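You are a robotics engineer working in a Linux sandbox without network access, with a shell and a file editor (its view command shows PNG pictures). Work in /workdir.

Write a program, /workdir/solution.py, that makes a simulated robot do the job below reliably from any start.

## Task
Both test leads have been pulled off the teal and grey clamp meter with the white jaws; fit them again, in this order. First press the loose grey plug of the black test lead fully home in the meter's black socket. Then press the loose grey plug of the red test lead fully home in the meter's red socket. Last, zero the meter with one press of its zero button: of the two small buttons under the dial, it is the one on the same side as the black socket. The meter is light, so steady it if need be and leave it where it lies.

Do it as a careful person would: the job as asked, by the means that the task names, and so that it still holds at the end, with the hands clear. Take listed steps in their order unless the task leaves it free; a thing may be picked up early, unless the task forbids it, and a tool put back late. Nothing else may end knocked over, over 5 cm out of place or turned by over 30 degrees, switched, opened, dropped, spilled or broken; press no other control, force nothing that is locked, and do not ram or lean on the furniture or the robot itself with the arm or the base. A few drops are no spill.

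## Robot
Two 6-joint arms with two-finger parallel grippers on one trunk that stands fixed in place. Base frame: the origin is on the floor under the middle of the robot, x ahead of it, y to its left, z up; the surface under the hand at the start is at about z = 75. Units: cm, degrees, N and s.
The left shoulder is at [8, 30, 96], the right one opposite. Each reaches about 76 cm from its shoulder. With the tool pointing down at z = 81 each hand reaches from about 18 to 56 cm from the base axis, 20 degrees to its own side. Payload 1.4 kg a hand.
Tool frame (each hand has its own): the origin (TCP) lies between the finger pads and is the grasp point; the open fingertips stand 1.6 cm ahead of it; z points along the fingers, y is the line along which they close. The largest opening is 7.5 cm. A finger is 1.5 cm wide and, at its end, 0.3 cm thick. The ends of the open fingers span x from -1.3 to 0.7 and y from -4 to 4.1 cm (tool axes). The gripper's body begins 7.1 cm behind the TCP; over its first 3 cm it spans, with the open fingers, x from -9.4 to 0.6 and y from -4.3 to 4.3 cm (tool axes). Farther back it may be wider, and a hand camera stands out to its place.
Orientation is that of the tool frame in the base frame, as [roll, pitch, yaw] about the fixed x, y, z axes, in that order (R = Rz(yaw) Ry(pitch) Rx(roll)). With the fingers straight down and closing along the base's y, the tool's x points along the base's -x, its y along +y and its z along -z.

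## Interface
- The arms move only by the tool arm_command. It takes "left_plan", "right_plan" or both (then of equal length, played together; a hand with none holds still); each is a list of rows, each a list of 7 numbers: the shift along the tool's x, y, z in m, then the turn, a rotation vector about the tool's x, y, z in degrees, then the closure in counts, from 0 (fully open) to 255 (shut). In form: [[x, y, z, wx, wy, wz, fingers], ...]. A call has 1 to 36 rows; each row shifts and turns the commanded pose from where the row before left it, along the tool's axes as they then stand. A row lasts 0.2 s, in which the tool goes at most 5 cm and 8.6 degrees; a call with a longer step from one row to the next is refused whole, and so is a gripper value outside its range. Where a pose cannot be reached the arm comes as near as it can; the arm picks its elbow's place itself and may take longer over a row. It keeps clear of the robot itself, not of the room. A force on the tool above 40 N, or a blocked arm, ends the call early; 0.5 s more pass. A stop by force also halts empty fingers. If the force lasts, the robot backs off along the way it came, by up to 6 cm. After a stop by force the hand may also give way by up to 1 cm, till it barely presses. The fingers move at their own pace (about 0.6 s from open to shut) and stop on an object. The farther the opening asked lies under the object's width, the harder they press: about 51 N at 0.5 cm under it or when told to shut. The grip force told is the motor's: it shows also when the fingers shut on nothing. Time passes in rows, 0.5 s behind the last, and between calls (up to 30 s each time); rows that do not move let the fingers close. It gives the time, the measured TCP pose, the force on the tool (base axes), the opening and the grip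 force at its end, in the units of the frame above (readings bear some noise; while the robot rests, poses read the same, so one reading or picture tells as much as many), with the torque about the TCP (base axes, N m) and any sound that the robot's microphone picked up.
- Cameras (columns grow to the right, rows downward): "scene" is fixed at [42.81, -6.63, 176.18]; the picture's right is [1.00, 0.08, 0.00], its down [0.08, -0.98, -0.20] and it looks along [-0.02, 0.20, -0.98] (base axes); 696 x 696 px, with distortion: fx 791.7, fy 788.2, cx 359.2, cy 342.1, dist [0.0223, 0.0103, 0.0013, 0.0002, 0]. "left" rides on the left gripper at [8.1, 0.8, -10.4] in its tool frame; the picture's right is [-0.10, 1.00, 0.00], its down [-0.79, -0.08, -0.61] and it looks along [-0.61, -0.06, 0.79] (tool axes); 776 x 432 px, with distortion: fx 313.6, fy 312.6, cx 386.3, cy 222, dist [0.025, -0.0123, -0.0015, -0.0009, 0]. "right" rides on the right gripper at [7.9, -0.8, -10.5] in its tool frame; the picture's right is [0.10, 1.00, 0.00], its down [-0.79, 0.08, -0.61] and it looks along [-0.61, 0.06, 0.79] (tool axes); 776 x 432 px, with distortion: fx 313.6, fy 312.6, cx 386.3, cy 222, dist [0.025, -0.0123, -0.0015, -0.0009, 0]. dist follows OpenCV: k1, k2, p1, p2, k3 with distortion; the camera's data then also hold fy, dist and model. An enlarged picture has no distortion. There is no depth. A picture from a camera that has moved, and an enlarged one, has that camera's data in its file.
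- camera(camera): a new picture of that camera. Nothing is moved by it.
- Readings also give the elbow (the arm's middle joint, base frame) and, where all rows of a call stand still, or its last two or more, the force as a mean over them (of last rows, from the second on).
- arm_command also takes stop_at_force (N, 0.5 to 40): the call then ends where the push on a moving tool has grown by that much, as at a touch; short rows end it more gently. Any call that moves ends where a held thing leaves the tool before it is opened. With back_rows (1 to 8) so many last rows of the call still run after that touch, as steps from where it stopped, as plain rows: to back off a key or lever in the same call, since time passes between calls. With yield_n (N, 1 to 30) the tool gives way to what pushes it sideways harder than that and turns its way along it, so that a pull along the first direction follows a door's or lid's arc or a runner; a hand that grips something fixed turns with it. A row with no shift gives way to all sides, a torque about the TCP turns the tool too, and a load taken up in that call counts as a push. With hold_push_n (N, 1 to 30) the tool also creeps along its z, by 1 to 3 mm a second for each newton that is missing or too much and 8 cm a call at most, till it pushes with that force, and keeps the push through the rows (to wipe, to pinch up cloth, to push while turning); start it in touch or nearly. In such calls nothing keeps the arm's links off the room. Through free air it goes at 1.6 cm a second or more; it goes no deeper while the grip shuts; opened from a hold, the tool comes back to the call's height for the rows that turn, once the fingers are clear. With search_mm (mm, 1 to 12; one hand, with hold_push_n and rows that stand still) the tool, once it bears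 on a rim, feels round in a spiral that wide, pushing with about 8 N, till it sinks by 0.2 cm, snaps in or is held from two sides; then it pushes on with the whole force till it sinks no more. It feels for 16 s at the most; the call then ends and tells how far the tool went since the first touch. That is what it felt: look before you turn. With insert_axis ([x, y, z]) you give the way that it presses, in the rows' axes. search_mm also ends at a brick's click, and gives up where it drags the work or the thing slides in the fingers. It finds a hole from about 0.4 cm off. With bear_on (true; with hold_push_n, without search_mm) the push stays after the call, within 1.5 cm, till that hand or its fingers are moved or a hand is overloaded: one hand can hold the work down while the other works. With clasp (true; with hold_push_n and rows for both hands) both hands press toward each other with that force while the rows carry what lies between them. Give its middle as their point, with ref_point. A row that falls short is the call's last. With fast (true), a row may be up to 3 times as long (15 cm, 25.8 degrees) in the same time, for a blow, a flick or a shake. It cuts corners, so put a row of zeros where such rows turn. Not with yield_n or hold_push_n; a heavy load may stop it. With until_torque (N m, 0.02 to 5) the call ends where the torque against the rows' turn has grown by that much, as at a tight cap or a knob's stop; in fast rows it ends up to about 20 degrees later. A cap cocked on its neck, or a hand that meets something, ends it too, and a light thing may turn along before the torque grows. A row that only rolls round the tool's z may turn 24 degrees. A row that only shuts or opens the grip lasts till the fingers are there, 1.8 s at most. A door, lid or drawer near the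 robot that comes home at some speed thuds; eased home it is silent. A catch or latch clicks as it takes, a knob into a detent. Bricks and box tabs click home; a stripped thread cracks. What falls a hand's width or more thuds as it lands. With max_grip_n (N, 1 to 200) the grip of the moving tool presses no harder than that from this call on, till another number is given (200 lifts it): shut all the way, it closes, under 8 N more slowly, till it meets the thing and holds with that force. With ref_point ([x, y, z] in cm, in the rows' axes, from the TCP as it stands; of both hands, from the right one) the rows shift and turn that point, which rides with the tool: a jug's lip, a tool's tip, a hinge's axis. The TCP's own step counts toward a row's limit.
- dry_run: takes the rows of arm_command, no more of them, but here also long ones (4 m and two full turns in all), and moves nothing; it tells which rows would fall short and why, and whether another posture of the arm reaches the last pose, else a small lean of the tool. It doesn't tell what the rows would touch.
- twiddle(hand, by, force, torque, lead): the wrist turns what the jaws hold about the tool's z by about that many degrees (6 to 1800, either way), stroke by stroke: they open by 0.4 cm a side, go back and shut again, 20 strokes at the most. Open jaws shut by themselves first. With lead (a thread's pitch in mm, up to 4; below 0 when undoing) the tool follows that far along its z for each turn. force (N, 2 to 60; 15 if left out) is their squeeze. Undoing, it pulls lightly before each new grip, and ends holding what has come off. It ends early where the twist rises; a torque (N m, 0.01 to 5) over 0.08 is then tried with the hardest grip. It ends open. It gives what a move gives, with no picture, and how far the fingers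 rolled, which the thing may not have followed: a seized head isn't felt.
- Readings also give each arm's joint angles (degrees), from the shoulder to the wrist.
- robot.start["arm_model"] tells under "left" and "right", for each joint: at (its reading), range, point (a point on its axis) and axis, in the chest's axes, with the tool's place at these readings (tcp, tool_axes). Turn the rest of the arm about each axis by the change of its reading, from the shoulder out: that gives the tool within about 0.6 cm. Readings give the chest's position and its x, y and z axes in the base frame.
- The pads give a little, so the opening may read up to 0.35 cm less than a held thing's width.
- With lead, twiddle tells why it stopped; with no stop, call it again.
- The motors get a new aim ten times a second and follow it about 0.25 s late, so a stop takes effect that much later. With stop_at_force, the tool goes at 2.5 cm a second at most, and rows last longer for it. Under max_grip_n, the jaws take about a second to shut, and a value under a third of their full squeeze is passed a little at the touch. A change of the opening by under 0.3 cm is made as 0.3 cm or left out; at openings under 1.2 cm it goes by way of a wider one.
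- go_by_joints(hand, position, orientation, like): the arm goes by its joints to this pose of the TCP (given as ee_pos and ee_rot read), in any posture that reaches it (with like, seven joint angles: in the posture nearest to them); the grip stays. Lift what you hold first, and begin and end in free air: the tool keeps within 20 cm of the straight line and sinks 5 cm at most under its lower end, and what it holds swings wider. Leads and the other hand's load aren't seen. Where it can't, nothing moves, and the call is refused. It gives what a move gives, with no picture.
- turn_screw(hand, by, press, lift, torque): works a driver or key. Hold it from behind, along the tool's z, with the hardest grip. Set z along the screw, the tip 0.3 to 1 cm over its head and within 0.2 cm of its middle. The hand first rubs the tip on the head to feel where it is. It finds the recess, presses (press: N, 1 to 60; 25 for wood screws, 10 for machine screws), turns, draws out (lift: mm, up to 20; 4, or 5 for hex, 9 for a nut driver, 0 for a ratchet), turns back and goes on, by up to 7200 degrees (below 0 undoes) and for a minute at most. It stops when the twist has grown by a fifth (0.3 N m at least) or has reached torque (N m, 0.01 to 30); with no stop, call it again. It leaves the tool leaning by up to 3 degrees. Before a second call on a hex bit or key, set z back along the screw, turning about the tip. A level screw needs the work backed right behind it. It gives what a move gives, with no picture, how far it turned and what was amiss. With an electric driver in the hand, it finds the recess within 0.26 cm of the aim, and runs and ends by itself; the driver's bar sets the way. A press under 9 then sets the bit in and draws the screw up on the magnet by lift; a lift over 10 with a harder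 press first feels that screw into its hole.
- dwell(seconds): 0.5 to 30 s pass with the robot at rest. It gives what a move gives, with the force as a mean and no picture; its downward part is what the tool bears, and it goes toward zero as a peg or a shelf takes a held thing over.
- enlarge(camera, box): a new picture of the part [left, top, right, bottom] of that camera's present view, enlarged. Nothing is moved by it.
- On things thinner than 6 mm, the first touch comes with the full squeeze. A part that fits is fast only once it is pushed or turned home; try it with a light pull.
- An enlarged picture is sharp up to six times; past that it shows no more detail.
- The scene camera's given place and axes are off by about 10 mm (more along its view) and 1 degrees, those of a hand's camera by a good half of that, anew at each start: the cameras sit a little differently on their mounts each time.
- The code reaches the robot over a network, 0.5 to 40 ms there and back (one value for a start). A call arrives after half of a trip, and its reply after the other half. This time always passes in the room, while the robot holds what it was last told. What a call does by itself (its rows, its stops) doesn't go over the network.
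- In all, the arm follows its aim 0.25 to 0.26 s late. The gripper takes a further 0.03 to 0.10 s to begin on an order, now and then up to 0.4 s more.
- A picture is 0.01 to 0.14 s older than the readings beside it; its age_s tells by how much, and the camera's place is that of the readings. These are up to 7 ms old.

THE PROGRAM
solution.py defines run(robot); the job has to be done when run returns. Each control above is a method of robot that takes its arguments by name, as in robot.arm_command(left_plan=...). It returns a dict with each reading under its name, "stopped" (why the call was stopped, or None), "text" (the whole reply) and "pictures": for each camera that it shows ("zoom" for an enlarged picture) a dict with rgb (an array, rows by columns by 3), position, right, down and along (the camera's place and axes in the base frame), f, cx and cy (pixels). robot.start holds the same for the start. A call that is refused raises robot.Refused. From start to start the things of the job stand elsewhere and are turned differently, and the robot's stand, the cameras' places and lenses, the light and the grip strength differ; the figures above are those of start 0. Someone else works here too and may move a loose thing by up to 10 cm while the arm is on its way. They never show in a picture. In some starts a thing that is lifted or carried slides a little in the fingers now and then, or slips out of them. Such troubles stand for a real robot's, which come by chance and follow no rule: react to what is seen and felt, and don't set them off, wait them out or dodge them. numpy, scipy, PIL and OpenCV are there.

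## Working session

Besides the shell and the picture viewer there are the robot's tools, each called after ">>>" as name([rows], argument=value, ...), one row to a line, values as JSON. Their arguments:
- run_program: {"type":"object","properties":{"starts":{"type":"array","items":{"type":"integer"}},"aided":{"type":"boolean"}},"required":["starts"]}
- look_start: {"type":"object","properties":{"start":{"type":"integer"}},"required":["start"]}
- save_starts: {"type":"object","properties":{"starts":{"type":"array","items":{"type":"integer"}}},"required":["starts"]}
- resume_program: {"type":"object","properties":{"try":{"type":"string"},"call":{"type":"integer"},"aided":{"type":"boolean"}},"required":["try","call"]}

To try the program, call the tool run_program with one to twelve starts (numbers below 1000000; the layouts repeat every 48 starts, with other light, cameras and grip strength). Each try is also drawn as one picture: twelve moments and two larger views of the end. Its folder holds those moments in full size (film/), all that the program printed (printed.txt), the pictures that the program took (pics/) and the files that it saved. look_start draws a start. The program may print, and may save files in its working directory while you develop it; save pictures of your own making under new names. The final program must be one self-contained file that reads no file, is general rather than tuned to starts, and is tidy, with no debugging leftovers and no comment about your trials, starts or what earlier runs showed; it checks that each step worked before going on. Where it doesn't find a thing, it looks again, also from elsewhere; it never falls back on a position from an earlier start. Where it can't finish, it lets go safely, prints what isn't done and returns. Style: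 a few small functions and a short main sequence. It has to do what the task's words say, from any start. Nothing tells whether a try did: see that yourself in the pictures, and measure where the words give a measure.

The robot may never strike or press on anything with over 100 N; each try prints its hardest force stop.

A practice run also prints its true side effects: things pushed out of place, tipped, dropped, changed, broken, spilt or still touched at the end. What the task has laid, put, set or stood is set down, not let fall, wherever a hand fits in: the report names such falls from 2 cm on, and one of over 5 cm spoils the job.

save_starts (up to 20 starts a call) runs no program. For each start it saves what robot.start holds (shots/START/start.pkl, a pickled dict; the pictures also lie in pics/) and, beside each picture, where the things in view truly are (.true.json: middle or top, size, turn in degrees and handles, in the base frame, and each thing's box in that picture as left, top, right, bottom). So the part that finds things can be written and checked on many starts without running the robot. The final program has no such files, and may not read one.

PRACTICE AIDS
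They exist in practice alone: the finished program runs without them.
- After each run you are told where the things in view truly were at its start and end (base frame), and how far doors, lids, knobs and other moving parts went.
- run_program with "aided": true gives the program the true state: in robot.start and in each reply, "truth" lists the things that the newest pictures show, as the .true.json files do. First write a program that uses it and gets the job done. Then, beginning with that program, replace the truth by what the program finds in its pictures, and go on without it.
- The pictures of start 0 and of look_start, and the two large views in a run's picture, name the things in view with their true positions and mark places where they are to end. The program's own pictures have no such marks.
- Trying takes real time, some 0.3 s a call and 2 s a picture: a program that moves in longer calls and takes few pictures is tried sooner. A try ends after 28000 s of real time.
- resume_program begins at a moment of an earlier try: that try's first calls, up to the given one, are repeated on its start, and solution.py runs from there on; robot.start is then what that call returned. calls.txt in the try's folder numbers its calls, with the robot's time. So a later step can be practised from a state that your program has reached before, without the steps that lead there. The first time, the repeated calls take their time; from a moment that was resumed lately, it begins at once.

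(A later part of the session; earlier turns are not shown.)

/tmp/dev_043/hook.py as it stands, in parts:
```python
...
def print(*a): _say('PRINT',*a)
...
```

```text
truly, at the start (base frame, cm): black meter plug middle [39.8, 6.1, 76.3], turned 60.0 degrees; clamp meter middle [42.3, 22.7, 76.8], turned 61.0 degrees; red meter plug middle [30.9, 2.7, 75.6], turned -170.0 degrees; meter zero button middle [47.5, 18.6, 78.4], slid to -0.0 (shut 0.0, open 0.1); needle post six middle [39.5, -35.5, 78.7], turned to 0.0 degrees (shut 0.0, open 25.0); needle post seven middle [38.1, -35.4, 78.7], turned to 0.0 degrees (shut 0.0, open 25.0); probe needle four middle [42.2, -35.4, 78.9], slid to 0.0 (shut 0.0, open 1.2); needle post five middle [40.9, -35.5, 78.7], turned to 0.0 degrees (shut 0.0, open 25.0); needle point three middle [44.6, -33.0, 78.8], turned to 0.2 degrees (shut 0.0, open -6.0); circuit board middle [43.6, -26.6, 78.6], turned 177.0 degrees; needle post four middle [42.4, -35.7, 78.7], turned to 0.0 degrees (shut 0.0, open 25.0); probe station middle [42.8, -30.5, 76.4], turned 176.0 degrees; board holder middle [43.6, -26.6, 77.9], turned 177.0 degrees; needle point two middle [45.9, -33.2, 78.8], turned to 0.2 degrees (shut 0.0, open -6.0); needle post three middle [43.9, -35.8, 78.7], turned to 0.0 degrees (shut 0.0, open 25.0); needle point one middle [46.9, -33.2, 78.8], turned to 0.2 degrees (shut 0.0, open -6.0)
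truly, at the end (base frame, cm): black meter plug middle [52.8, 15.9, 79.8], turned -136.0 degrees; clamp meter middle [44.0, 20.8, 76.8], turned 74.0 degrees; red meter plug middle [54.4, 17.5, 79.1], turned -47.0 degrees; meter zero button middle [49.9, 18.0, 78.3], slid to -0.0 (shut 0.0, open 0.1); probe needle seven middle [36.8, -39.1, 78.9], slid to 0.0 (shut 0.0, open 1.2); probe needle six middle [38.3, -39.5, 79.0], slid to 0.0 (shut 0.0, open 1.2); probe needle five middle [39.2, -39.4, 78.9], slid to 0.0 (shut 0.0, open 1.2); red test lead middle [35.2, -52.5, 75.9]; needle post seven middle [38.1, -35.4, 78.7], turned to 0.0 degrees (shut 0.0, open 25.0); needle post six middle [39.5, -35.5, 78.7], turned to 0.0 degrees (shut 0.0, open 25.0); probe needle three middle [42.0, -40.6, 79.0], slid to 0.0 (shut 0.0, open 0.4); test lead clip middle [43.6, -41.4, 79.7], turned 176.0 degrees; needle post five middle [40.9, -35.5, 78.7], turned to 0.0 degrees (shut 0.0, open 25.0); probe needle two middle [43.8, -40.6, 79.0], slid to 0.0 (shut 0.0, open 0.4); crocodile clip lever middle [41.7, -44.0, 75.7], turned to -0.0 degrees (shut 0.0, open 20.0); probe needle four middle [42.2, -35.4, 78.9], slid to 0.0 (shut 0.0, open 1.2)
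truly, parts that move: meter zero button slides from 0 (shut) to 1 (open) mm: -0 at the start, -0 to 0.9 on the way, -0 at the end; needle post six turns from 0 (shut) to 25 (open) degrees: 0 at the start, 0 to 0 on the way, 0 at the end; needle post seven turns from 0 (shut) to 25 (open) degrees: 0 at the start, 0 to 0 on the way, 0 at the end; probe needle four slides from 0 (shut) to 12 (open) mm: 0 at the start, 0 to 0 on the way, 0 at the end; needle post five turns from 0 (shut) to 25 (open) degrees: 0 at the start, 0 to 0 on the way, 0 at the end; needle point three turns from 0 (shut) to -6 (open) degrees: 0.2 at the start, 0.2 to 0.2 on the way, 0.2 at the end; needle post four turns from 0 (shut) to 25 (open) degrees: 0 at the start, 0 to 0 on the way, 0 at the end; needle point two turns from 0 (shut) to -6 (open) degrees: 0.2 at the start, 0.2 to 0.2 on the way, 0.2 at the end

start 364: the program ran to its end; ended at 398 s after 267 calls; force stops 0; side effects: none; picture: runs/047_start364/film.png
truly, at the start (base frame, cm): black meter plug middle [25.5, -10.1, 75.7], turned 155.0 degrees; clamp meter middle [32.5, -0.5, 76.9], turned 92.0 degrees; red meter plug middle [34.7, -17.2, 75.6], turned 83.0 degrees; meter zero button middle [39.0, -1.3, 78.5], slid to -0.0 (shut 0.0, open 0.1); red hook-up wire middle [41.8, -28.6, 78.3]; blue hook-up wire middle [41.3, -28.4, 78.1]; black hook-up wire middle [42.0, -28.6, 78.0]; orange hook-up wire middle [42.5, -28.8, 77.7]; teal hook-up wire middle [42.8, -28.9, 77.4]; circuit board middle [38.6, -36.6, 78.6], turned 177.0 degrees; board holder middle [38.6, -36.6, 77.9], turned 177.0 degrees; ribbon cable middle [47.2, -27.6, 77.0], turned to 0.1 degrees (shut 0.0, open 80.0); black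 test probe middle [36.0, -26.7, 75.6], turned -85.0 degrees; ribbon cable middle [46.4, -25.4, 76.6], turned to -0.0 degrees (shut 0.0, open 80.0); red test probe middle [33.1, -28.0, 75.6], turned -87.0 degrees; ribbon cable middle [49.7, -29.2, 77.2], turned to -0.1 degrees (shut 0.0, open 80.0)
truly, at the end (base frame, cm): black meter plug middle [43.6, -1.5, 80.0], turned -67.0 degrees; clamp meter middle [32.6, -0.5, 76.9], turned 95.0 degrees; red meter plug middle [44.2, 1.4, 79.4], turned 20.0 degrees; meter zero button middle [39.1, -1.0, 78.5], slid to -0.0 (shut 0.0, open 0.1); probe needle seven middle [31.8, -49.1, 78.9], slid to 0.0 (shut 0.0, open 1.2); needle post seven middle [33.1, -45.4, 78.7], turned to 0.0 degrees (shut 0.0, open 25.0); probe needle six middle [33.3, -49.5, 79.0], slid to 0.0 (shut 0.0, open 1.2); needle post six middle [34.5, -45.5, 78.7], turned to 0.0 degrees (shut 0.0, open 25.0); probe needle five middle [34.2, -49.4, 78.9], slid to 0.0 (shut 0.0, open 1.2); needle post five middle [35.9, -45.5, 78.7], turned to 0.0 degrees (shut 0.0, open 25.0); probe needle four middle [37.2, -45.4, 78.9], slid to 0.0 (shut 0.0, open 1.2); needle post four middle [37.4, -45.7, 78.7], turned to 0.0 degrees (shut 0.0, open 25.0); probe needle three middle [37.0, -50.6, 79.0], slid to 0.0 (shut 0.0, open 0.4); test lead clip middle [38.6, -51.4, 79.7], turned 176.0 degrees; needle post three middle [38.9, -45.8, 78.7], turned to 0.0 degrees (shut 0.0, open 25.0); probe needle two middle [38.8, -50.6, 79.0], slid to 0.0 (shut 0.0, open 0.4)
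truly, parts that move: meter zero button slides from 0 (shut) to 1 (open) mm: -0 at the start, -0 to 0.9 on the way, -0 at the end; ribbon cable turns from 0 (shut) to 80 (open) degrees: 0.1 at the start, 0.1 to 0.1 on the way, 0.1 at the end; ribbon cable turns from 0 (shut) to 80 (open) degrees: -0 at the start, -0 to -0 on the way, -0 at the end; ribbon cable turns from 0 (shut) to 80 (open) degrees: -0.1 at the start, -0.1 to -0.1 on the way, -0.1 at the end; ribbon cable turns from 0 (shut) to 80 (open) degrees: -0.1 at the start, -0.1 to -0.1 on the way, -0.1 at the end; needle post seven turns from 0 (shut) to 25 (open) degrees: 0 at the start, 0 to 0 on the way, 0 at the end; probe needle six slides from 0 (shut) to 12 (open) mm: 0 at the start, 0 to 0 on the way, 0 at the end; needle post six turns from 0 (shut) to 25 (open) degrees: 0 at the start, 0 to 0 on the way, 0 at the end
Lifting the plug again: it does not snap home.
Lifting the plug again: it does not snap home.

start 365: the program ran to its end; ended at 244 s after 147 calls; force stops 0; side effects: none; picture: runs/047_start365/film.png
truly, at the start (base frame, cm): black meter plug middle [45.1, -4.3, 76.3], turned 93.0 degrees; clamp meter middle [72.8, -6.7, 76.9], turned -82.0 degrees; red meter plug middle [39.6, -3.5, 75.7], turned -89.0 degrees; meter zero button middle [66.2, -6.4, 78.3], slid to -0.0 (shut 0.0, open 0.1); circuit board middle [48.6, -31.6, 78.6], turned 177.0 degrees; board holder middle [48.6, -31.6, 77.9], turned 177.0 degrees; needle post seven middle [43.1, -40.4, 78.7], turned to 0.0 degrees (shut 0.0, open 25.0); probe station middle [47.8, -35.5, 76.4], turned 176.0 degrees; needle post six middle [44.5, -40.5, 78.7], turned to 0.0 degrees (shut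 0.0, open 25.0); red test probe middle [43.1, -23.0, 75.6], turned -87.0 degrees; needle post five middle [45.9, -40.5, 78.7], turned to 0.0 degrees (shut 0.0, open 25.0); probe needle four middle [47.2, -40.4, 78.9], slid to 0.0 (shut 0.0, open 1.2); needle point three middle [49.6, -38.0, 78.8], turned to 0.2 degrees (shut 0.0, open -6.0); needle post four middle [47.4, -40.7, 78.7], turned to 0.0 degrees (shut 0.0, open 25.0); black test probe middle [46.0, -21.7, 75.6], turned -85.0 degrees; needle point two middle [50.9, -38.2, 78.8], turned to 0.2 degrees (shut 0.0, open -6.0)
truly, at the end (base frame, cm): black meter plug middle [63.4, -5.6, 79.7], turned 38.0 degrees; clamp meter middle [72.8, -6.4, 76.8], turned -81.0 degrees; red meter plug middle [61.3, -9.4, 79.4], turned -138.0 degrees; meter zero button middle [66.2, -6.2, 78.3], slid to -0.0 (shut 0.0, open 0.1); probe needle seven middle [41.8, -44.1, 78.9], slid to 0.0 (shut 0.0, open 1.2); probe needle six middle [43.3, -44.5, 79.0], slid to 0.0 (shut 0.0, open 1.2); needle post seven middle [43.1, -40.4, 78.7], turned to 0.0 degrees (shut 0.0, open 25.0); probe needle five middle [44.2, -44.4, 78.9], slid to 0.0 (shut 0.0, open 1.2); needle post six middle [44.5, -40.5, 78.7], turned to 0.0 degrees (shut 0.0, open 25.0); needle post five middle [45.9, -40.5, 78.7], turned to 0.0 degrees (shut 0.0, open 25.0); probe needle three middle [47.0, -45.6, 79.0], slid to 0.0 (shut 0.0, open 0.4); probe needle four middle [47.2, -40.4, 78.9], slid to 0.0 (shut 0.0, open 1.2); red test lead middle [40.2, -57.5, 75.9]; needle post four middle [47.4, -40.7, 78.7], turned to 0.0 degrees (shut 0.0, open 25.0); test lead clip middle [48.6, -46.4, 79.7], turned 176.0 degrees; needle post three middle [48.9, -40.8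, 78.7], turned to 0.0 degrees (shut 0.0, open 25.0)
truly, parts that move: meter zero button slides from 0 (shut) to 1 (open) mm: -0 at the start, -0 to 0.7 on the way, -0 at the end; needle post seven turns from 0 (shut) to 25 (open) degrees: 0 at the start, 0 to 0 on the way, 0 at the end; needle post six turns from 0 (shut) to 25 (open) degrees: 0 at the start, 0 to 0 on the way, 0 at the end; needle post five turns from 0 (shut) to 25 (open) degrees: 0 at the start, 0 to 0 on the way, 0 at the end; probe needle four slides from 0 (shut) to 12 (open) mm: 0 at the start, 0 to 0 on the way, 0 at the end; needle point three turns from 0 (shut) to -6 (open) degrees: 0.2 at the start, 0.2 to 0.2 on the way, 0.2 at the end; needle post four turns from 0 (shut) to 25 (open) degrees: 0 at the start, 0 to 0 on the way, 0 at the end; needle point two turns from 0 (shut) to -6 (open) degrees: 0.2 at the start, 0.2 to 0.2 on the way, 0.2 at the end

start 366: the program ran to its end; ended at 201 s after 139 calls; force stops 0; side effects: none; picture: runs/047_start366/film.png
truly, at the start (base frame, cm): black meter plug middle [40.2, 5.8, 76.4], turned -174.0 degrees; clamp meter middle [48.6, 15.3, 76.5], turned 81.0 degrees; red meter plug middle [39.8, 0.2, 75.7], turned 18.0 degrees; meter zero button middle [54.8, 13.2, 78.1], slid to -0.0 (shut 0.0, open 0.1); needle post seven middle [43.1, -35.4, 78.7], turned to 0.0 degrees (shut 0.0, open 25.0); needle post six middle [44.5, -35.5, 78.7], turned to 0.0 degrees (shut 0.0, open 25.0); needle post five middle [45.9, -35.5, 78.7], turned to 0.0 degrees (shut 0.0, open 25.0); probe needle seven middle [41.8, -39.1, 78.9], slid to 0.0 (shut 0.0, open 1.2); probe needle four middle [47.2, -35.4, 78.9],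 slid to 0.0 (shut 0.0, open 1.2); needle post four middle [47.4, -35.7, 78.7], turned to 0.0 degrees (shut 0.0, open 25.0); probe needle six middle [43.3, -39.5, 79.0], slid to 0.0 (shut 0.0, open 1.2); probe needle five middle [44.2, -39.4, 78.9], slid to 0.0 (shut 0.0, open 1.2); probe station middle [47.8, -30.5, 76.4], turned 176.0 degrees; needle point three middle [49.6, -33.0, 78.8], turned to 0.2 degrees (shut 0.0, open -6.0); circuit board middle [48.6, -26.6, 78.6], turned 177.0 degrees; board holder middle [48.6, -26.6, 77.9], turned 177.0 degrees
truly, at the end (base frame, cm): black meter plug middle [57.1, 12.1, 79.7], turned -176.0 degrees; clamp meter middle [48.6, 15.3, 76.5], turned 81.0 degrees; red meter plug middle [60.4, 14.4, 79.0], turned 13.0 degrees; meter zero button middle [54.8, 13.2, 78.1], slid to -0.0 (shut 0.0, open 0.1); probe needle seven middle [41.8, -39.1, 78.9], slid to 0.0 (shut 0.0, open 1.2); probe needle six middle [43.3, -39.5, 79.0], slid to 0.0 (shut 0.0, open 1.2); red test lead middle [40.2, -52.5, 75.9]; probe needle five middle [44.2, -39.4, 78.9], slid to 0.0 (shut 0.0, open 1.2); needle post seven middle [43.1, -35.4, 78.7], turned to 0.0 degrees (shut 0.0, open 25.0); needle post six middle [44.5, -35.5, 78.7], turned to 0.0 degrees (shut 0.0, open 25.0); probe needle three middle [47.0, -40.6, 79.0], slid to 0.0 (shut 0.0, open 0.4); needle post five middle [45.9, -35.5, 78.7], turned to 0.0 degrees (shut 0.0, open 25.0); test lead clip middle [48.6, -41.4, 79.7], turned 176.0 degrees; crocodile clip lever middle [46.7, -44.0, 75.7], turned to -0.0 degrees (shut 0.0, open 20.0); probe needle two middle [48.8, -40.6, 79.0], slid to 0.0 (shut 0.0, open 0.4); probe needle four middle [47.2, -35.4, 78.9], slid to 0.0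 (shut 0.0, open 1.2)
truly, parts that move: meter zero button slides from 0 (shut) to 1 (open) mm: -0 at the start, -0 to 1 on the way, -0 at the end; needle post seven turns from 0 (shut) to 25 (open) degrees: 0 at the start, 0 to 0 on the way, 0 at the end; needle post six turns from 0 (shut) to 25 (open) degrees: 0 at the start, 0 to 0 on the way, 0 at the end; needle post five turns from 0 (shut) to 25 (open) degrees: 0 at the start, 0 to 0 on the way, 0 at the end; probe needle seven slides from 0 (shut) to 12 (open) mm: 0 at the start, 0 to 0 on the way, 0 at the end; probe needle four slides from 0 (shut) to 12 (open) mm: 0 at the start, 0 to 0 on the way, 0 at the end; needle post four turns from 0 (shut) to 25 (open) degrees: 0 at the start, 0 to 0 on the way, 0 at the end; probe needle six slides from 0 (shut) to 12 (open) mm: 0 at the start, 0 to 0 on the way, 0 at the end

start 367: the program ran to its end; ended at 339 s after 202 calls; force stops 0; side effects: none; picture: runs/047_start367/film.png
truly, at the start (base frame, cm): black meter plug middle [25.4, 3.0, 76.4], turned 76.0 degrees; clamp meter middle [45.7, 24.1, 76.5], turned 1.0 degrees; red meter plug middle [27.3, -7.2, 75.7], turned -107.0 degrees; meter zero button middle [44.6, 17.6, 78.1], slid to -0.0 (shut 0.0, open 0.1); needle point three middle [39.6, -33.0, 78.8], turned to 0.2 degrees (shut 0.0, open -6.0); needle point two middle [40.9, -33.2, 78.8], turned to 0.2 degrees (shut 0.0, open -6.0); needle point one middle [41.9, -33.2, 78.8], turned to 0.2 degrees (shut 0.0, open -6.0); circuit board middle [38.6, -26.6, 78.6], turned 177.0 degrees; probe needle four middle [37.2, -35.4, 78.9], slid to 0.0 (shut 0.0, open 1.2); needle post three middle [38.9, -35.8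, 78.7], turned to 0.0 degrees (shut 0.0, open 25.0); needle post two middle [40.4, -36.0, 78.7], turned to 0.1 degrees (shut 0.0, open 25.0); needle post four middle [37.4, -35.7, 78.7], turned to 0.0 degrees (shut 0.0, open 25.0); board holder middle [38.6, -26.6, 77.9], turned 177.0 degrees; probe station middle [37.8, -30.5, 76.4], turned 176.0 degrees; needle post one middle [41.8, -36.2, 78.7], turned to 0.0 degrees (shut 0.0, open 9.0); needle post five middle [35.9, -35.5, 78.7], turned to 0.0 degrees (shut 0.0, open 25.0)
truly, at the end (base frame, cm): black meter plug middle [43.5, 14.3, 79.7], turned 150.0 degrees; clamp meter middle [45.7, 24.2, 76.5], turned 1.0 degrees; red meter plug middle [48.9, 14.1, 79.0], turned 23.0 degrees; meter zero button middle [44.7, 17.7, 78.1], slid to -0.0 (shut 0.0, open 0.1); probe needle seven middle [31.8, -39.1, 78.9], slid to 0.0 (shut 0.0, open 1.2); probe needle six middle [33.3, -39.5, 79.0], slid to 0.0 (shut 0.0, open 1.2); probe needle five middle [34.2, -39.4, 78.9], slid to 0.0 (shut 0.0, open 1.2); probe needle three middle [37.0, -40.6, 79.0], slid to 0.0 (shut 0.0, open 0.4); needle post seven middle [33.1, -35.4, 78.7], turned to 0.0 degrees (shut 0.0, open 25.0); test lead clip middle [38.6, -41.4, 79.7], turned 176.0 degrees; red test lead middle [30.2, -52.5, 75.9]; needle post six middle [34.5, -35.5, 78.7], turned to 0.0 degrees (shut 0.0, open 25.0); probe needle two middle [38.8, -40.6, 79.0], slid to 0.0 (shut 0.0, open 0.4); needle post five middle [35.9, -35.5, 78.7], turned to 0.0 degrees (shut 0.0, open 25.0); probe needle four middle [37.2, -35.4, 78.9], slid to 0.0 (shut 0.0, open 1.2); crocodile clip lever middle [36.7, -44.0, 75.7], turned to -0.0 degrees (shut 0.0, open 20.0)
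truly, parts that move: meter zero button slides from 0 (shut) to 1 (open) mm: -0 at the start, -0 to 1 on the way, -0 at the end; needle point three turns from 0 (shut) to -6 (open) degrees: 0.2 at the start, 0.2 to 0.2 on the way, 0.2 at the end; needle point two turns from 0 (shut) to -6 (open) degrees: 0.2 at the start, 0.2 to 0.2 on the way, 0.2 at the end; needle point one turns from 0 (shut) to -6 (open) degrees: 0.2 at the start, 0.2 to 0.2 on the way, 0.2 at the end; probe needle four slides from 0 (shut) to 12 (open) mm: 0 at the start, 0 to 0 on the way, 0 at the end; needle post three turns from 0 (shut) to 25 (open) degrees: 0 at the start, 0 to 0 on the way, 0 at the end; needle post two turns from 0 (shut) to 25 (open) degrees: 0.1 at the start, 0.1 to 0.1 on the way, 0.1 at the end; needle post four turns from 0 (shut) to 25 (open) degrees: 0 at the start, 0 to 0 on the way, 0 at the end
Starting this step again: the fingers did not shut on the plug alone.
Starting this step again: the left arm has stopped in row 4 (left hand): the held thing left the tool; the commanded pose is now the measured one.

start 368: the program ran to its end; ended at 249 s after 155 calls; force stops 0; side effects: none; picture: runs/047_start368/film.png
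truly, at the start (base frame, cm): black meter plug middle [39.8, 15.5, 76.4], turned 100.0 degrees; clamp meter middle [55.5, -9.7, 76.5], turned -82.0 degrees; red meter plug middle [32.0, -7.7, 75.8], turned -171.0 degrees; meter zero button middle [48.9, -9.5, 78.1], slid to -0.0 (shut 0.0, open 0.1); red hook-up wire middle [41.8, -28.6, 78.3]; blue hook-up wire middle [41.3, -28.4, 78.1]; black hook-up wire middle [42.0, -28.6, 78.0]; orange hook-up wire middle [42.5, -28.8, 77.7]; teal hook-up wire middle [42.8, -28.9, 77.4]; circuit board middle [38.6, -36.6, 78.6], turned 177.0 degrees; board holder middle [38.6, -36.6, 77.9], turned 177.0 degrees; ribbon cable middle [47.2, -27.6, 77.0], turned to 0.1 degrees (shut 0.0, open 80.0); black test probe middle [36.0, -26.7, 75.6], turned -85.0 degrees; ribbon cable middle [46.4, -25.4, 76.6], turned to -0.0 degrees (shut 0.0, open 80.0); red test probe middle [33.1, -28.0, 75.6], turned -87.0 degrees; ribbon cable middle [49.7, -29.2, 77.2], turned to -0.1 degrees (shut 0.0, open 80.0)
truly, at the end (base frame, cm): black meter plug middle [44.7, -9.0, 79.7], turned 109.0 degrees; clamp meter middle [55.6, -9.5, 76.5], turned -82.0 degrees; red meter plug middle [44.1, -12.1, 79.0], turned -155.0 degrees; meter zero button middle [49.0, -9.4, 78.1], slid to -0.0 (shut 0.0, open 0.1); probe needle seven middle [31.8, -49.1, 78.9], slid to 0.0 (shut 0.0, open 1.2); needle post seven middle [33.1, -45.4, 78.7], turned to 0.0 degrees (shut 0.0, open 25.0); probe needle six middle [33.3, -49.5, 79.0], slid to 0.0 (shut 0.0, open 1.2); needle post six middle [34.5, -45.5, 78.7], turned to 0.0 degrees (shut 0.0, open 25.0); probe needle five middle [34.2, -49.4, 78.9], slid to 0.0 (shut 0.0, open 1.2); needle post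 five middle [35.9, -45.5, 78.7], turned to 0.0 degrees (shut 0.0, open 25.0); probe needle four middle [37.2, -45.4, 78.9], slid to 0.0 (shut 0.0, open 1.2); needle post four middle [37.4, -45.7, 78.7], turned to 0.0 degrees (shut 0.0, open 25.0); probe needle three middle [37.0, -50.6, 79.0], slid to 0.0 (shut 0.0, open 0.4); needle post three middle [38.9, -45.8, 78.7], turned to 0.0 degrees (shut 0.0, open 25.0); test lead clip middle [38.6, -51.4, 79.7], turned 176.0 degrees; needle point three middle [39.6, -43.0, 78.8], turned to 0.2 degrees (shut 0.0, open -6.0)
truly, parts that move: meter zero button slides from 0 (shut) to 1 (open) mm: -0 at the start, -0 to 1 on the way, -0 at the end; ribbon cable turns from 0 (shut) to 80 (open) degrees: 0.1 at the start, 0.1 to 0.1 on the way, 0.1 at the end; ribbon cable turns from 0 (shut) to 80 (open) degrees: -0 at the start, -0 to -0 on the way, -0 at the end; ribbon cable turns from 0 (shut) to 80 (open) degrees: -0.1 at the start, -0.1 to -0.1 on the way, -0.1 at the end; ribbon cable turns from 0 (shut) to 80 (open) degrees: -0.1 at the start, -0.1 to -0.1 on the way, -0.1 at the end; meter hold button slides from 0 (shut) to 1 (open) mm: -0 at the start, -0 to -0 on the way, -0 at the end; ribbon cable turns from 0 (shut) to 80 (open) degrees: -0.1 at the start, -0.1 to -0.1 on the way, -0.1 at the end; probe needle five slides from 0 (shut) to 12 (open) mm: 0 at the start, 0 to 0 on the way, 0 at the end
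Lifting the plug again: the plug has turned in the fingers.

start 369: the program ran to its end; ended at 234 s after 179 calls; force stops 0; side effects: none; picture: runs/047_start369/film.png
truly, at the start (base frame, cm): black meter plug middle [35.3, 23.5, 75.8], turned 125.0 degrees; clamp meter middle [49.7, 11.6, 76.5], turned 0.0 degrees; red meter plug middle [45.7, -7.9, 75.7], turned -155.0 degrees; meter zero button middle [48.6, 5.1, 78.1], slid to -0.0 (shut 0.0, open 0.1); needle post seven middle [43.1, -35.4, 78.7], turned to 0.0 degrees (shut 0.0, open 25.0); needle post six middle [44.5, -35.5, 78.7], turned to 0.0 degrees (shut 0.0, open 25.0); needle post five middle [45.9, -35.5, 78.7], turned to 0.0 degrees (shut 0.0, open 25.0); probe needle four middle [47.2, -35.4, 78.9], slid to 0.0 (shut 0.0, open 1.2); probe needle seven middle [41.8, -39.1, 78.9], slid to 0.0 (shut 0.0, open 1.2); needle post four middle [47.4, -35.7, 78.7], turned to 0.0 degrees (shut 0.0, open 25.0); probe needle six middle [43.3, -39.5, 79.0], slid to 0.0 (shut 0.0, open 1.2); probe needle five middle [44.2, -39.4, 78.9], slid to 0.0 (shut 0.0, open 1.2); probe station middle [47.8, -30.5, 76.4], turned 176.0 degrees; needle point three middle [49.6, -33.0, 78.8], turned to 0.2 degrees (shut 0.0, open -6.0); circuit board middle [48.6, -26.6, 78.6], turned 177.0 degrees; board holder middle [48.6, -26.6, 77.9], turned 177.0 degrees
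truly, at the end (base frame, cm): black meter plug middle [47.2, 1.8, 79.7], turned 149.0 degrees; clamp meter middle [49.6, 11.6, 76.5], turned 0.0 degrees; red meter plug middle [50.6, -0.2, 79.0], turned -69.0 degrees; meter zero button middle [48.5, 5.1, 78.1], slid to -0.0 (shut 0.0, open 0.1); probe needle seven middle [41.8, -39.1, 78.9], slid to 0.0 (shut 0.0, open 1.2); probe needle six middle [43.3, -39.5, 79.0], slid to 0.0 (shut 0.0, open 1.2); probe needle five middle [44.2, -39.4, 78.9], slid to 0.0 (shut 0.0, open 1.2); red test lead middle [40.2, -52.5, 75.9]; needle post seven middle [43.1, -35.4, 78.7], turned to 0.0 degrees (shut 0.0, open 25.0); needle post six middle [44.5, -35.5, 78.7], turned to 0.0 degrees (shut 0.0, open 25.0); probe needle three middle [47.0, -40.6, 79.0], slid to 0.0 (shut 0.0, open 0.4); needle post five middle [45.9, -35.5, 78.7], turned to 0.0 degrees (shut 0.0, open 25.0); test lead clip middle [48.6, -41.4, 79.7], turned 176.0 degrees; probe needle four middle [47.2, -35.4, 78.9], slid to 0.0 (shut 0.0, open 1.2); crocodile clip lever middle [46.7, -44.0, 75.7], turned to -0.0 degrees (shut 0.0, open 20.0); probe needle two middle [48.8, -40.6, 79.0], slid to 0.0 (shut 0.0, open 0.4)
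truly, parts that move: meter zero button slides from 0 (shut) to 1 (open) mm: -0 at the start, -0 to 0.6 on the way, -0 at the end; needle post seven turns from 0 (shut) to 25 (open) degrees: 0 at the start, 0 to 0 on the way, 0 at the end; needle post six turns from 0 (shut) to 25 (open) degrees: 0 at the start, 0 to 0 on the way, 0 at the end; needle post five turns from 0 (shut) to 25 (open) degrees: 0 at the start, 0 to 0 on the way, 0 at the end; probe needle four slides from 0 (shut) to 12 (open) mm: 0 at the start, 0 to 0 on the way, 0 at the end; probe needle seven slides from 0 (shut) to 12 (open) mm: 0 at the start, 0 to 0 on the way, 0 at the end; needle post four turns from 0 (shut) to 25 (open) degrees: 0 at the start, 0 to 0 on the way, 0 at the end; probe needle six slides from 0 (shut) to 12 (open) mm: 0 at the start, 0 to 0 on the way, 0 at the end

start 370: the program ran to its end; ended at 300 s after 187 calls; force stops 0; side effects: none; picture: runs/047_start370/film.png
truly, at the start (base frame, cm): black meter plug middle [49.5, 6.5, 76.3], turned -157.0 degrees; clamp meter middle [71.9, -1.4, 76.8], turned -95.0 degrees; red meter plug middle [48.4, -6.5, 75.6], turned 171.0 degrees; meter zero button middle [65.5, 0.4, 78.3], slid to -0.0 (shut 0.0, open 0.1); needle post seven middle [43.1, -35.4, 78.7], turned to 0.0 degrees (shut 0.0, open 25.0); needle post six middle [44.5, -35.5, 78.7], turned to 0.0 degrees (shut 0.0, open 25.0); needle post five middle [45.9, -35.5, 78.7], turned to 0.0 degrees (shut 0.0, open 25.0); probe needle four middle [47.2, -35.4, 78.9], slid to 0.0 (shut 0.0, open 1.2); probe needle seven middle [41.8, -39.1, 78.9], slid to 0.0 (shut 0.0, open 1.2); needle post four middle [47.4, -35.7, 78.7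], turned to 0.0 degrees (shut 0.0, open 25.0); probe needle six middle [43.3, -39.5, 79.0], slid to 0.0 (shut 0.0, open 1.2); probe station middle [47.8, -30.5, 76.4], turned 176.0 degrees; circuit board middle [48.6, -26.6, 78.6], turned 177.0 degrees; probe needle five middle [44.2, -39.4, 78.9], slid to 0.0 (shut 0.0, open 1.2); needle point three middle [49.6, -33.0, 78.8], turned to 0.2 degrees (shut 0.0, open -6.0); board holder middle [48.6, -26.6, 77.9], turned 177.0 degrees
truly, at the end (base frame, cm): black meter plug middle [60.9, 1.4, 79.8], turned 128.0 degrees; clamp meter middle [71.9, -1.3, 76.8], turned -95.0 degrees; red meter plug middle [60.1, -1.1, 79.3], turned -163.0 degrees; meter zero button middle [65.6, 0.4, 78.3], slid to -0.0 (shut 0.0, open 0.1); probe needle seven middle [41.8, -39.1, 78.9], slid to 0.0 (shut 0.0, open 1.2); probe needle six middle [43.3, -39.5, 79.0], slid to 0.0 (shut 0.0, open 1.2); red test lead middle [40.2, -52.5, 75.9]; probe needle five middle [44.2, -39.4, 78.9], slid to 0.0 (shut 0.0, open 1.2); needle post seven middle [43.1, -35.4, 78.7], turned to 0.0 degrees (shut 0.0, open 25.0); needle post six middle [44.5, -35.5, 78.7], turned to 0.0 degrees (shut 0.0, open 25.0); probe needle three middle [47.0, -40.6, 79.0], slid to 0.0 (shut 0.0, open 0.4); needle post five middle [45.9, -35.5, 78.7], turned to 0.0 degrees (shut 0.0, open 25.0); test lead clip middle [48.6, -41.4, 79.7], turned 176.0 degrees; crocodile clip lever middle [46.7, -44.0, 75.7], turned to -0.0 degrees (shut 0.0, open 20.0); probe needle two middle [48.8, -40.6, 79.0], slid to 0.0 (shut 0.0, open 0.4); probe needle four middle [47.2, -35.4, 78.9], slid to 0.0 (shut 0.0, open 1.2)
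truly, parts that move: meter zero button slides from 0 (shut) to 1 (open) mm: -0 at the start, -0 to 0.6 on the way, -0 at the end; needle post seven turns from 0 (shut) to 25 (open) degrees: 0 at the start, 0 to 0 on the way, 0 at the end; needle post six turns from 0 (shut) to 25 (open) degrees: 0 at the start, 0 to 0 on the way, 0 at the end; needle post five turns from 0 (shut) to 25 (open) degrees: 0 at the start, 0 to 0 on the way, 0 at the end; probe needle four slides from 0 (shut) to 12 (open) mm: 0 at the start, 0 to 0 on the way, 0 at the end; probe needle seven slides from 0 (shut) to 12 (open) mm: 0 at the start, 0 to 0 on the way, 0 at the end; needle post four turns from 0 (shut) to 25 (open) degrees: 0 at the start, 0 to 0 on the way, 0 at the end; probe needle six slides from 0 (shut) to 12 (open) mm: 0 at the start, 0 to 0 on the way, 0 at the end

start 371: the program ran to its end; ended at 224 s after 155 calls; force stops 0; side effects: none; picture: runs/047_start371/film.png
truly, at the start (base frame, cm): black meter plug middle [34.3, 15.6, 76.4], turned 40.0 degrees; clamp meter middle [56.8, -3.3, 76.5], turned -85.0 degrees; red meter plug middle [43.4, -12.8, 75.7], turned -34.0 degrees; meter zero button middle [50.3, -2.7, 78.1], slid to -0.0 (shut 0.0, open 0.1); circuit board middle [43.6, -31.6, 78.6], turned 177.0 degrees; board holder middle [43.6, -31.6, 77.9], turned 177.0 degrees; probe station middle [42.8, -35.5, 76.4], turned 176.0 degrees; needle point three middle [44.6, -38.0, 78.8], turned to 0.2 degrees (shut 0.0, open -6.0); red hook-up wire middle [46.8, -23.6, 78.2]; blue hook-up wire middle [46.3, -23.4, 78.0]; needle point two middle [45.9, -38.2, 78.8], turned to 0.2 degrees (shut 0.0, open -6.0); black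 hook-up wire middle [47.0, -23.7, 77.9]; probe needle four middle [42.2, -40.4, 78.9], slid to 0.0 (shut 0.0, open 1.2); needle post six middle [39.5, -40.5, 78.7], turned to 0.0 degrees (shut 0.0, open 25.0); needle post seven middle [38.1, -40.4, 78.7], turned to 0.0 degrees (shut 0.0, open 25.0); needle post five middle [40.9, -40.5, 78.7], turned to 0.0 degrees (shut 0.0, open 25.0)
truly, at the end (base frame, cm): black meter plug middle [46.5, -1.7, 79.7], turned 70.0 degrees; clamp meter middle [56.5, -3.3, 76.5], turned -85.0 degrees; red meter plug middle [47.3, -7.0, 79.0], turned -45.0 degrees; meter zero button middle [50.0, -2.7, 78.1], slid to -0.0 (shut 0.0, open 0.1); probe needle seven middle [36.8, -44.1, 78.9], slid to 0.0 (shut 0.0, open 1.2); probe needle six middle [38.3, -44.5, 79.0], slid to 0.0 (shut 0.0, open 1.2); needle post seven middle [38.1, -40.4, 78.7], turned to 0.0 degrees (shut 0.0, open 25.0); probe needle five middle [39.2, -44.4, 78.9], slid to 0.0 (shut 0.0, open 1.2); needle post six middle [39.5, -40.5, 78.7], turned to 0.0 degrees (shut 0.0, open 25.0); needle post five middle [40.9, -40.5, 78.7], turned to 0.0 degrees (shut 0.0, open 25.0); probe needle three middle [42.0, -45.6, 79.0], slid to 0.0 (shut 0.0, open 0.4); probe needle four middle [42.2, -40.4, 78.9], slid to 0.0 (shut 0.0, open 1.2); needle post four middle [42.4, -40.7, 78.7], turned to 0.0 degrees (shut 0.0, open 25.0); test lead clip middle [43.6, -46.4, 79.7], turned 176.0 degrees; probe needle two middle [43.8, -45.6, 79.0], slid to 0.0 (shut 0.0, open 0.4); needle post three middle [43.9, -40.8, 78.7], turned to 0.0 degrees (shut 0.0, open 25.0)
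truly, parts that move: meter zero button slides from 0 (shut) to 1 (open) mm: -0 at the start, -0 to 0.6 on the way, -0 at the end; needle point three turns from 0 (shut) to -6 (open) degrees: 0.2 at the start, 0.2 to 0.2 on the way, 0.2 at the end; needle point two turns from 0 (shut) to -6 (open) degrees: 0.2 at the start, 0.2 to 0.2 on the way, 0.2 at the end; probe needle four slides from 0 (shut) to 12 (open) mm: 0 at the start, 0 to 0 on the way, 0 at the end; needle post six turns from 0 (shut) to 25 (open) degrees: 0 at the start, 0 to 0 on the way, 0 at the end; needle post seven turns from 0 (shut) to 25 (open) degrees: 0 at the start, 0 to 0 on the way, 0 at the end; needle post five turns from 0 (shut) to 25 (open) degrees: 0 at the start, 0 to 0 on the way, 0 at the end; ribbon cable turns from 0 (shut) to 80 (open) degrees: -0 at the start, -0.1 to -0 on the way, -0.1 at the end
```

```bash
cd /workdir; cat > /tmp/chk47.py <<'E'
import numpy as np
D={360:((46.8,13.4,79.7,-144),(47.1,24.5,8),(49.9,13.0,79.0,-54),(46.9,18.0,78.1),(47.1,24.6,7)),
361:((44.8,-1.6,79.7,60),(54.6,-4.0,-90),(45.3,-6.8,79.0,-38),(48.1,-2.8,78.1),(54.6,-4.0,-90)),
362:((47.1,14.3,79.7,-170),(48.5,25.0,4),(52.2,15.3,79.0,31),(47.9,18.5,78.1),(48.5,24.9,4)),
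363:((52.8,15.9,79.8,-136),(44.0,20.8,74),(54.4,17.5,79.1,-47),(49.9,18.0,78.3),(42.3,22.7,61)),
364:((43.6,-1.5,80.0,-67),(32.6,-0.5,95),(44.2,1.4,79.4,20),(39.1,-1.0,78.5),(32.5,-0.5,92)),
365:((63.4,-5.6,79.7,38),(72.8,-6.4,-81),(61.3,-9.4,79.4,-138),(66.2,-6.2,78.3),(72.8,-6.7,-82)),
366:((57.1,12.1,79.7,-176),(48.6,15.3,81),(60.4,14.4,79.0,13),(54.8,13.2,78.1),(48.6,15.3,81)),
367:((43.5,14.3,79.7,150),(45.7,24.2,1),(48.9,14.1,79.0,23),(44.7,17.7,78.1),(45.7,24.1,1)),
368:((44.7,-9.0,79.7,109),(55.6,-9.5,-82),(44.1,-12.1,79.0,-155),(49.0,-9.4,78.1),(55.5,-9.7,-82)),
369:((47.2,1.8,79.7,149),(49.6,11.6,0),(50.6,-0.2,79.0,-69),(48.5,5.1,78.1),(49.7,11.6,0)),
370:((60.9,1.4,79.8,128),(71.9,-1.3,-95),(60.1,-1.1,79.3,-163),(65.6,0.4,78.3),(71.9,-1.4,-95)),
371:((46.5,-1.7,79.7,70),(56.5,-3.3,-85),(47.3,-7.0,79.0,-45),(50.0,-2.7,78.1),(56.8,-3.3,-85))}
u=lambda a:np.array([np.cos(np.radians(a)),np.sin(np.radians(a))])
for s,(b,m,r,z,m0) in D.items():
    R=np.array([u(m[2]),u(m[2]+90)])
    pb=R@(np.array(b[:2])-1.35*u(b[3]+23)-z[:2]); pr=R@(np.array(r[:2])-1.78*u(r[3]-28)-z[:2])
    print(s,'black',pb.round(2),round(b[2]-z[2],1),'red',pr.round(2),round(r[2]-z[2],1),'meter moved',round(np.hypot(m[0]-m0[0],m[1]-m0[1]),1),m[2]-m0[2])
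E
python3 /tmp/chk47.py; for s in $(seq 360 371); do echo "$s: $(cat runs/047_start$s/printed.txt | tr '\n' '|')"; done; ls runs/047_start360/film; cmp solution.py runs/047_start360/solution.py && echo same; cp solution.py /tmp/final_047.py
python3 - <<'E'
from PIL import Image, ImageDraw
import glob
W=Image.new('RGB',(4*400,3*400))
for i,s in enumerate(range(360,372)):
    f=sorted(glob.glob(f'/workdir/runs/047_start{s}/pics/*_zoom.png'))[-1]
    im=Image.open(f).convert('RGB'); im.thumbnail((400,400)); ImageDraw.Draw(im).text((4,4),str(s),fill=(255,255,0))
    W.paste(im,(400*(i%4),400*(i//4)))
W.save('/tmp/end47.png')
E
```

```text
360 black [ 0.11 -3.49] 1.6 red [ 2.27 -3.59] 0.9 meter moved 0.1 1
361 black [ 0.14 -3.46] 1.6 red [ 2.37 -3.52] 0.9 meter moved 0.0 0
362 black [ 0.09 -3.48] 1.6 red [ 2.29 -3.46] 0.9 meter moved 0.1 0
363 black [ 0.12 -3.53] 1.5 red [ 2.29 -3.55] 0.8 meter moved 2.5 13
364 black [ 0.13 -3.55] 1.5 red [ 2.35 -3.56] 0.9 meter moved 0.1 3
365 black [ 0.03 -3.5 ] 1.4 red [ 2.24 -3.57] 1.1 meter moved 0.3 1
366 black [ 0.07 -3.54] 1.6 red [ 2.25 -3.57] 0.9 meter moved 0.0 0
367 black [ 0.08 -3.57] 1.6 red [ 2.37 -3.49] 0.9 meter moved 0.1 0
368 black [ 0.12 -3.45] 1.6 red [ 2.33 -3.48] 0.9 meter moved 0.2 0
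369 black [ 0.04 -3.49] 1.6 red [ 2.32 -3.53] 0.9 meter moved 0.1 0
370 black [-0.04 -3.54] 1.5 red [ 2.16 -3.58] 1.0 meter moved 0.1 0
371 black [ 0.05 -3.45] 1.6 red [ 2.31 -3.43] 0.9 meter moved 0.3 0
360: 
361: 
362: 
363: 
364: Lifting the plug again: it does not snap home.|Lifting the plug again: it does not snap home.|
365: 
366: 
367: Starting this step again: the fingers did not shut on the plug alone.|Starting this step again: the left arm has stopped in row 4 (left hand): the held thing left the tool; the commanded pose is now the measured one.|
368: Lifting the plug again: the plug has turned in the fingers.|
369: 
370: 
371: 
00_0s.png
01_22s.png
02_42s.png
03_62s.png
04_74s.png
05_95s.png
06_114s.png
07_142s.png
08_161s.png
09_190s.png
10_211s.png
11_238s.png
same
```

View /tmp/end47.png

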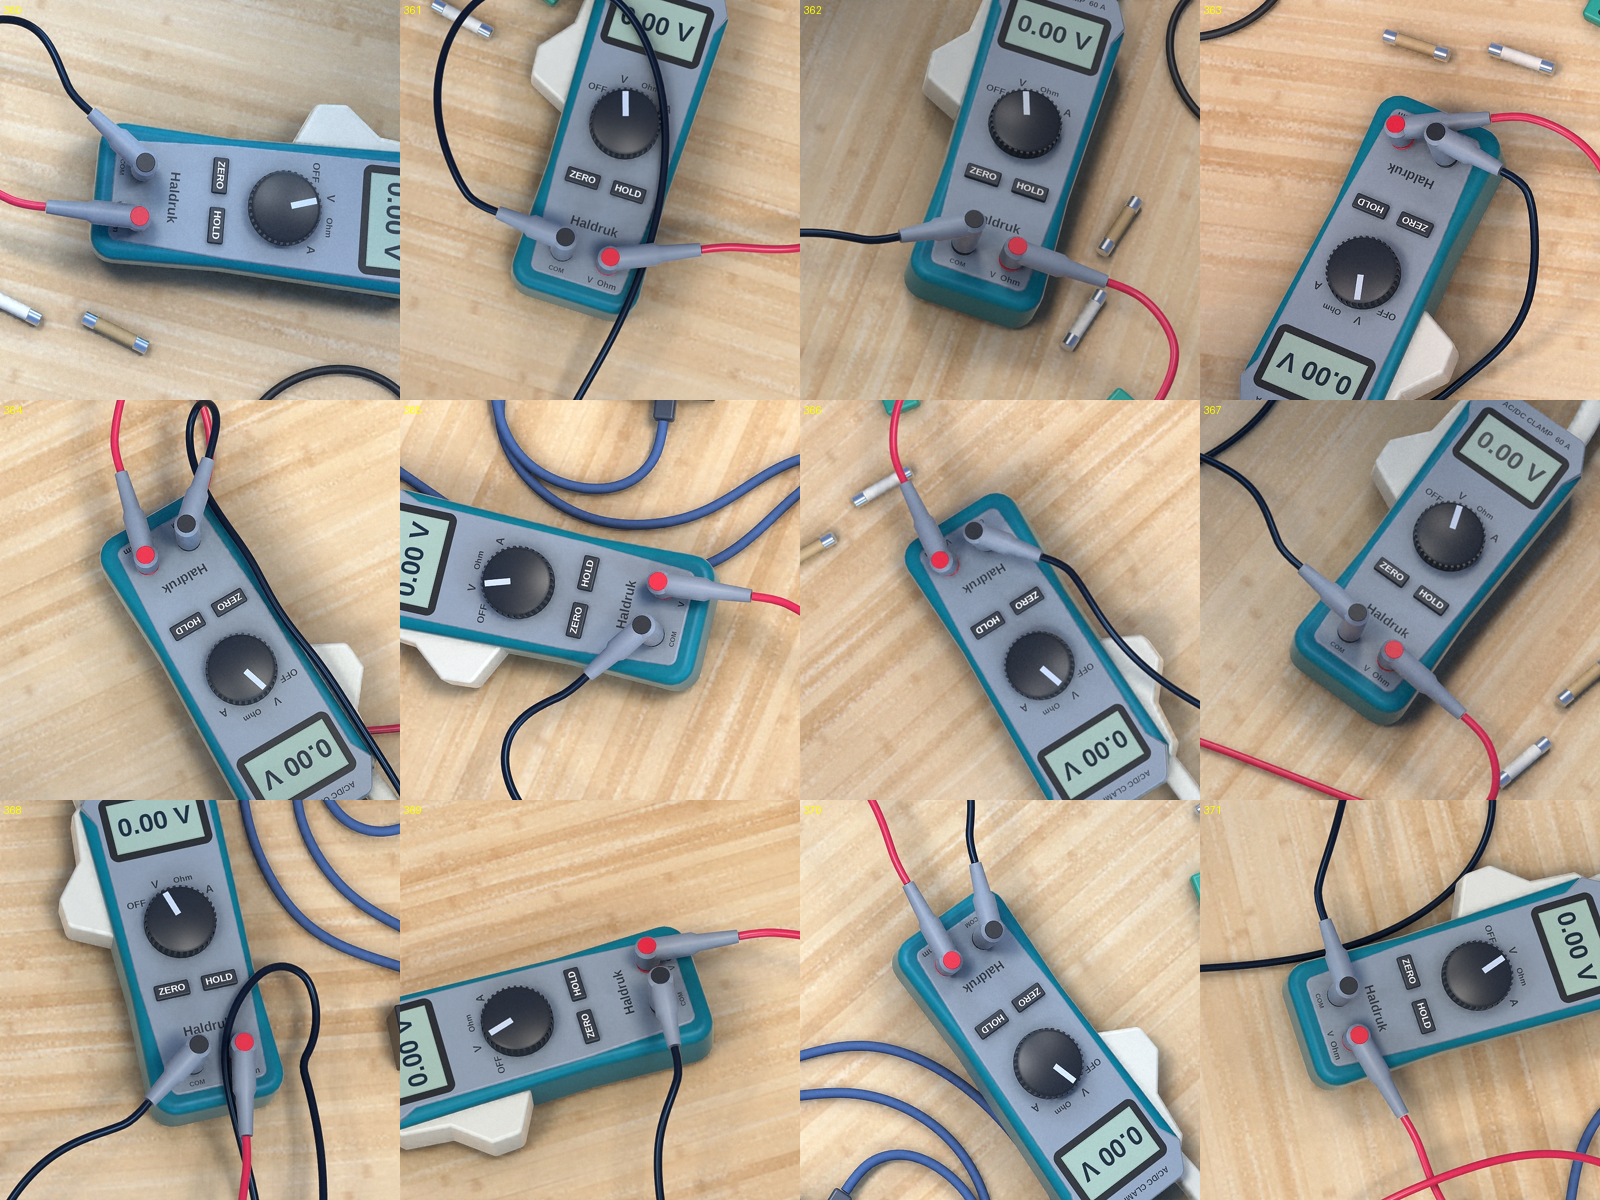

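```bash
cd /workdir; cmp solution.py runs/047_start371/solution.py && echo "same as tested"; grep -nE "truth|open\(|pickle|imwrite|\.save\(|np\.load|TODO|debug|start [0-9]" solution.py; grep -nE "^(import|from) " solution.py; sed -n '/^def run(/,$p' solution.py
```

```text
same as tested
2:from functools import partial
3:from itertools import product
4:from typing import Callable, NamedTuple
6:import cv2
7:import numpy as np
8:from scipy.optimize import least_squares, nnls
9:from scipy.spatial.transform import Rotation
def run(robot):
    bench = Bench(robot)
    for _ in range(ROUNDS):
        give_up = False
        try:
            bench.survey()
            todo = [step for _, step in still_to_do(bench) if step is not put_back or bench.hauls < 5]
            if not todo:
                break
            todo[0](bench)
        except Trouble as trouble:
            print(f"Starting this step again: {trouble}.")
            bench.failed += bench.trying.items()
            give_up = bench.link.time > PATIENCE or bench.vain_searches >= SEARCHES
        bench.trying = {}
        let_go(bench)
        if give_up:
            break
    if still_to_do(bench):
        print("Not done: " + ", ".join(name for name, _ in still_to_do(bench)) + ".")
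    if bench.link.clicks > 1:
        print(f"Not as asked: the meter has clicked {bench.link.clicks} times rather than once.")
```

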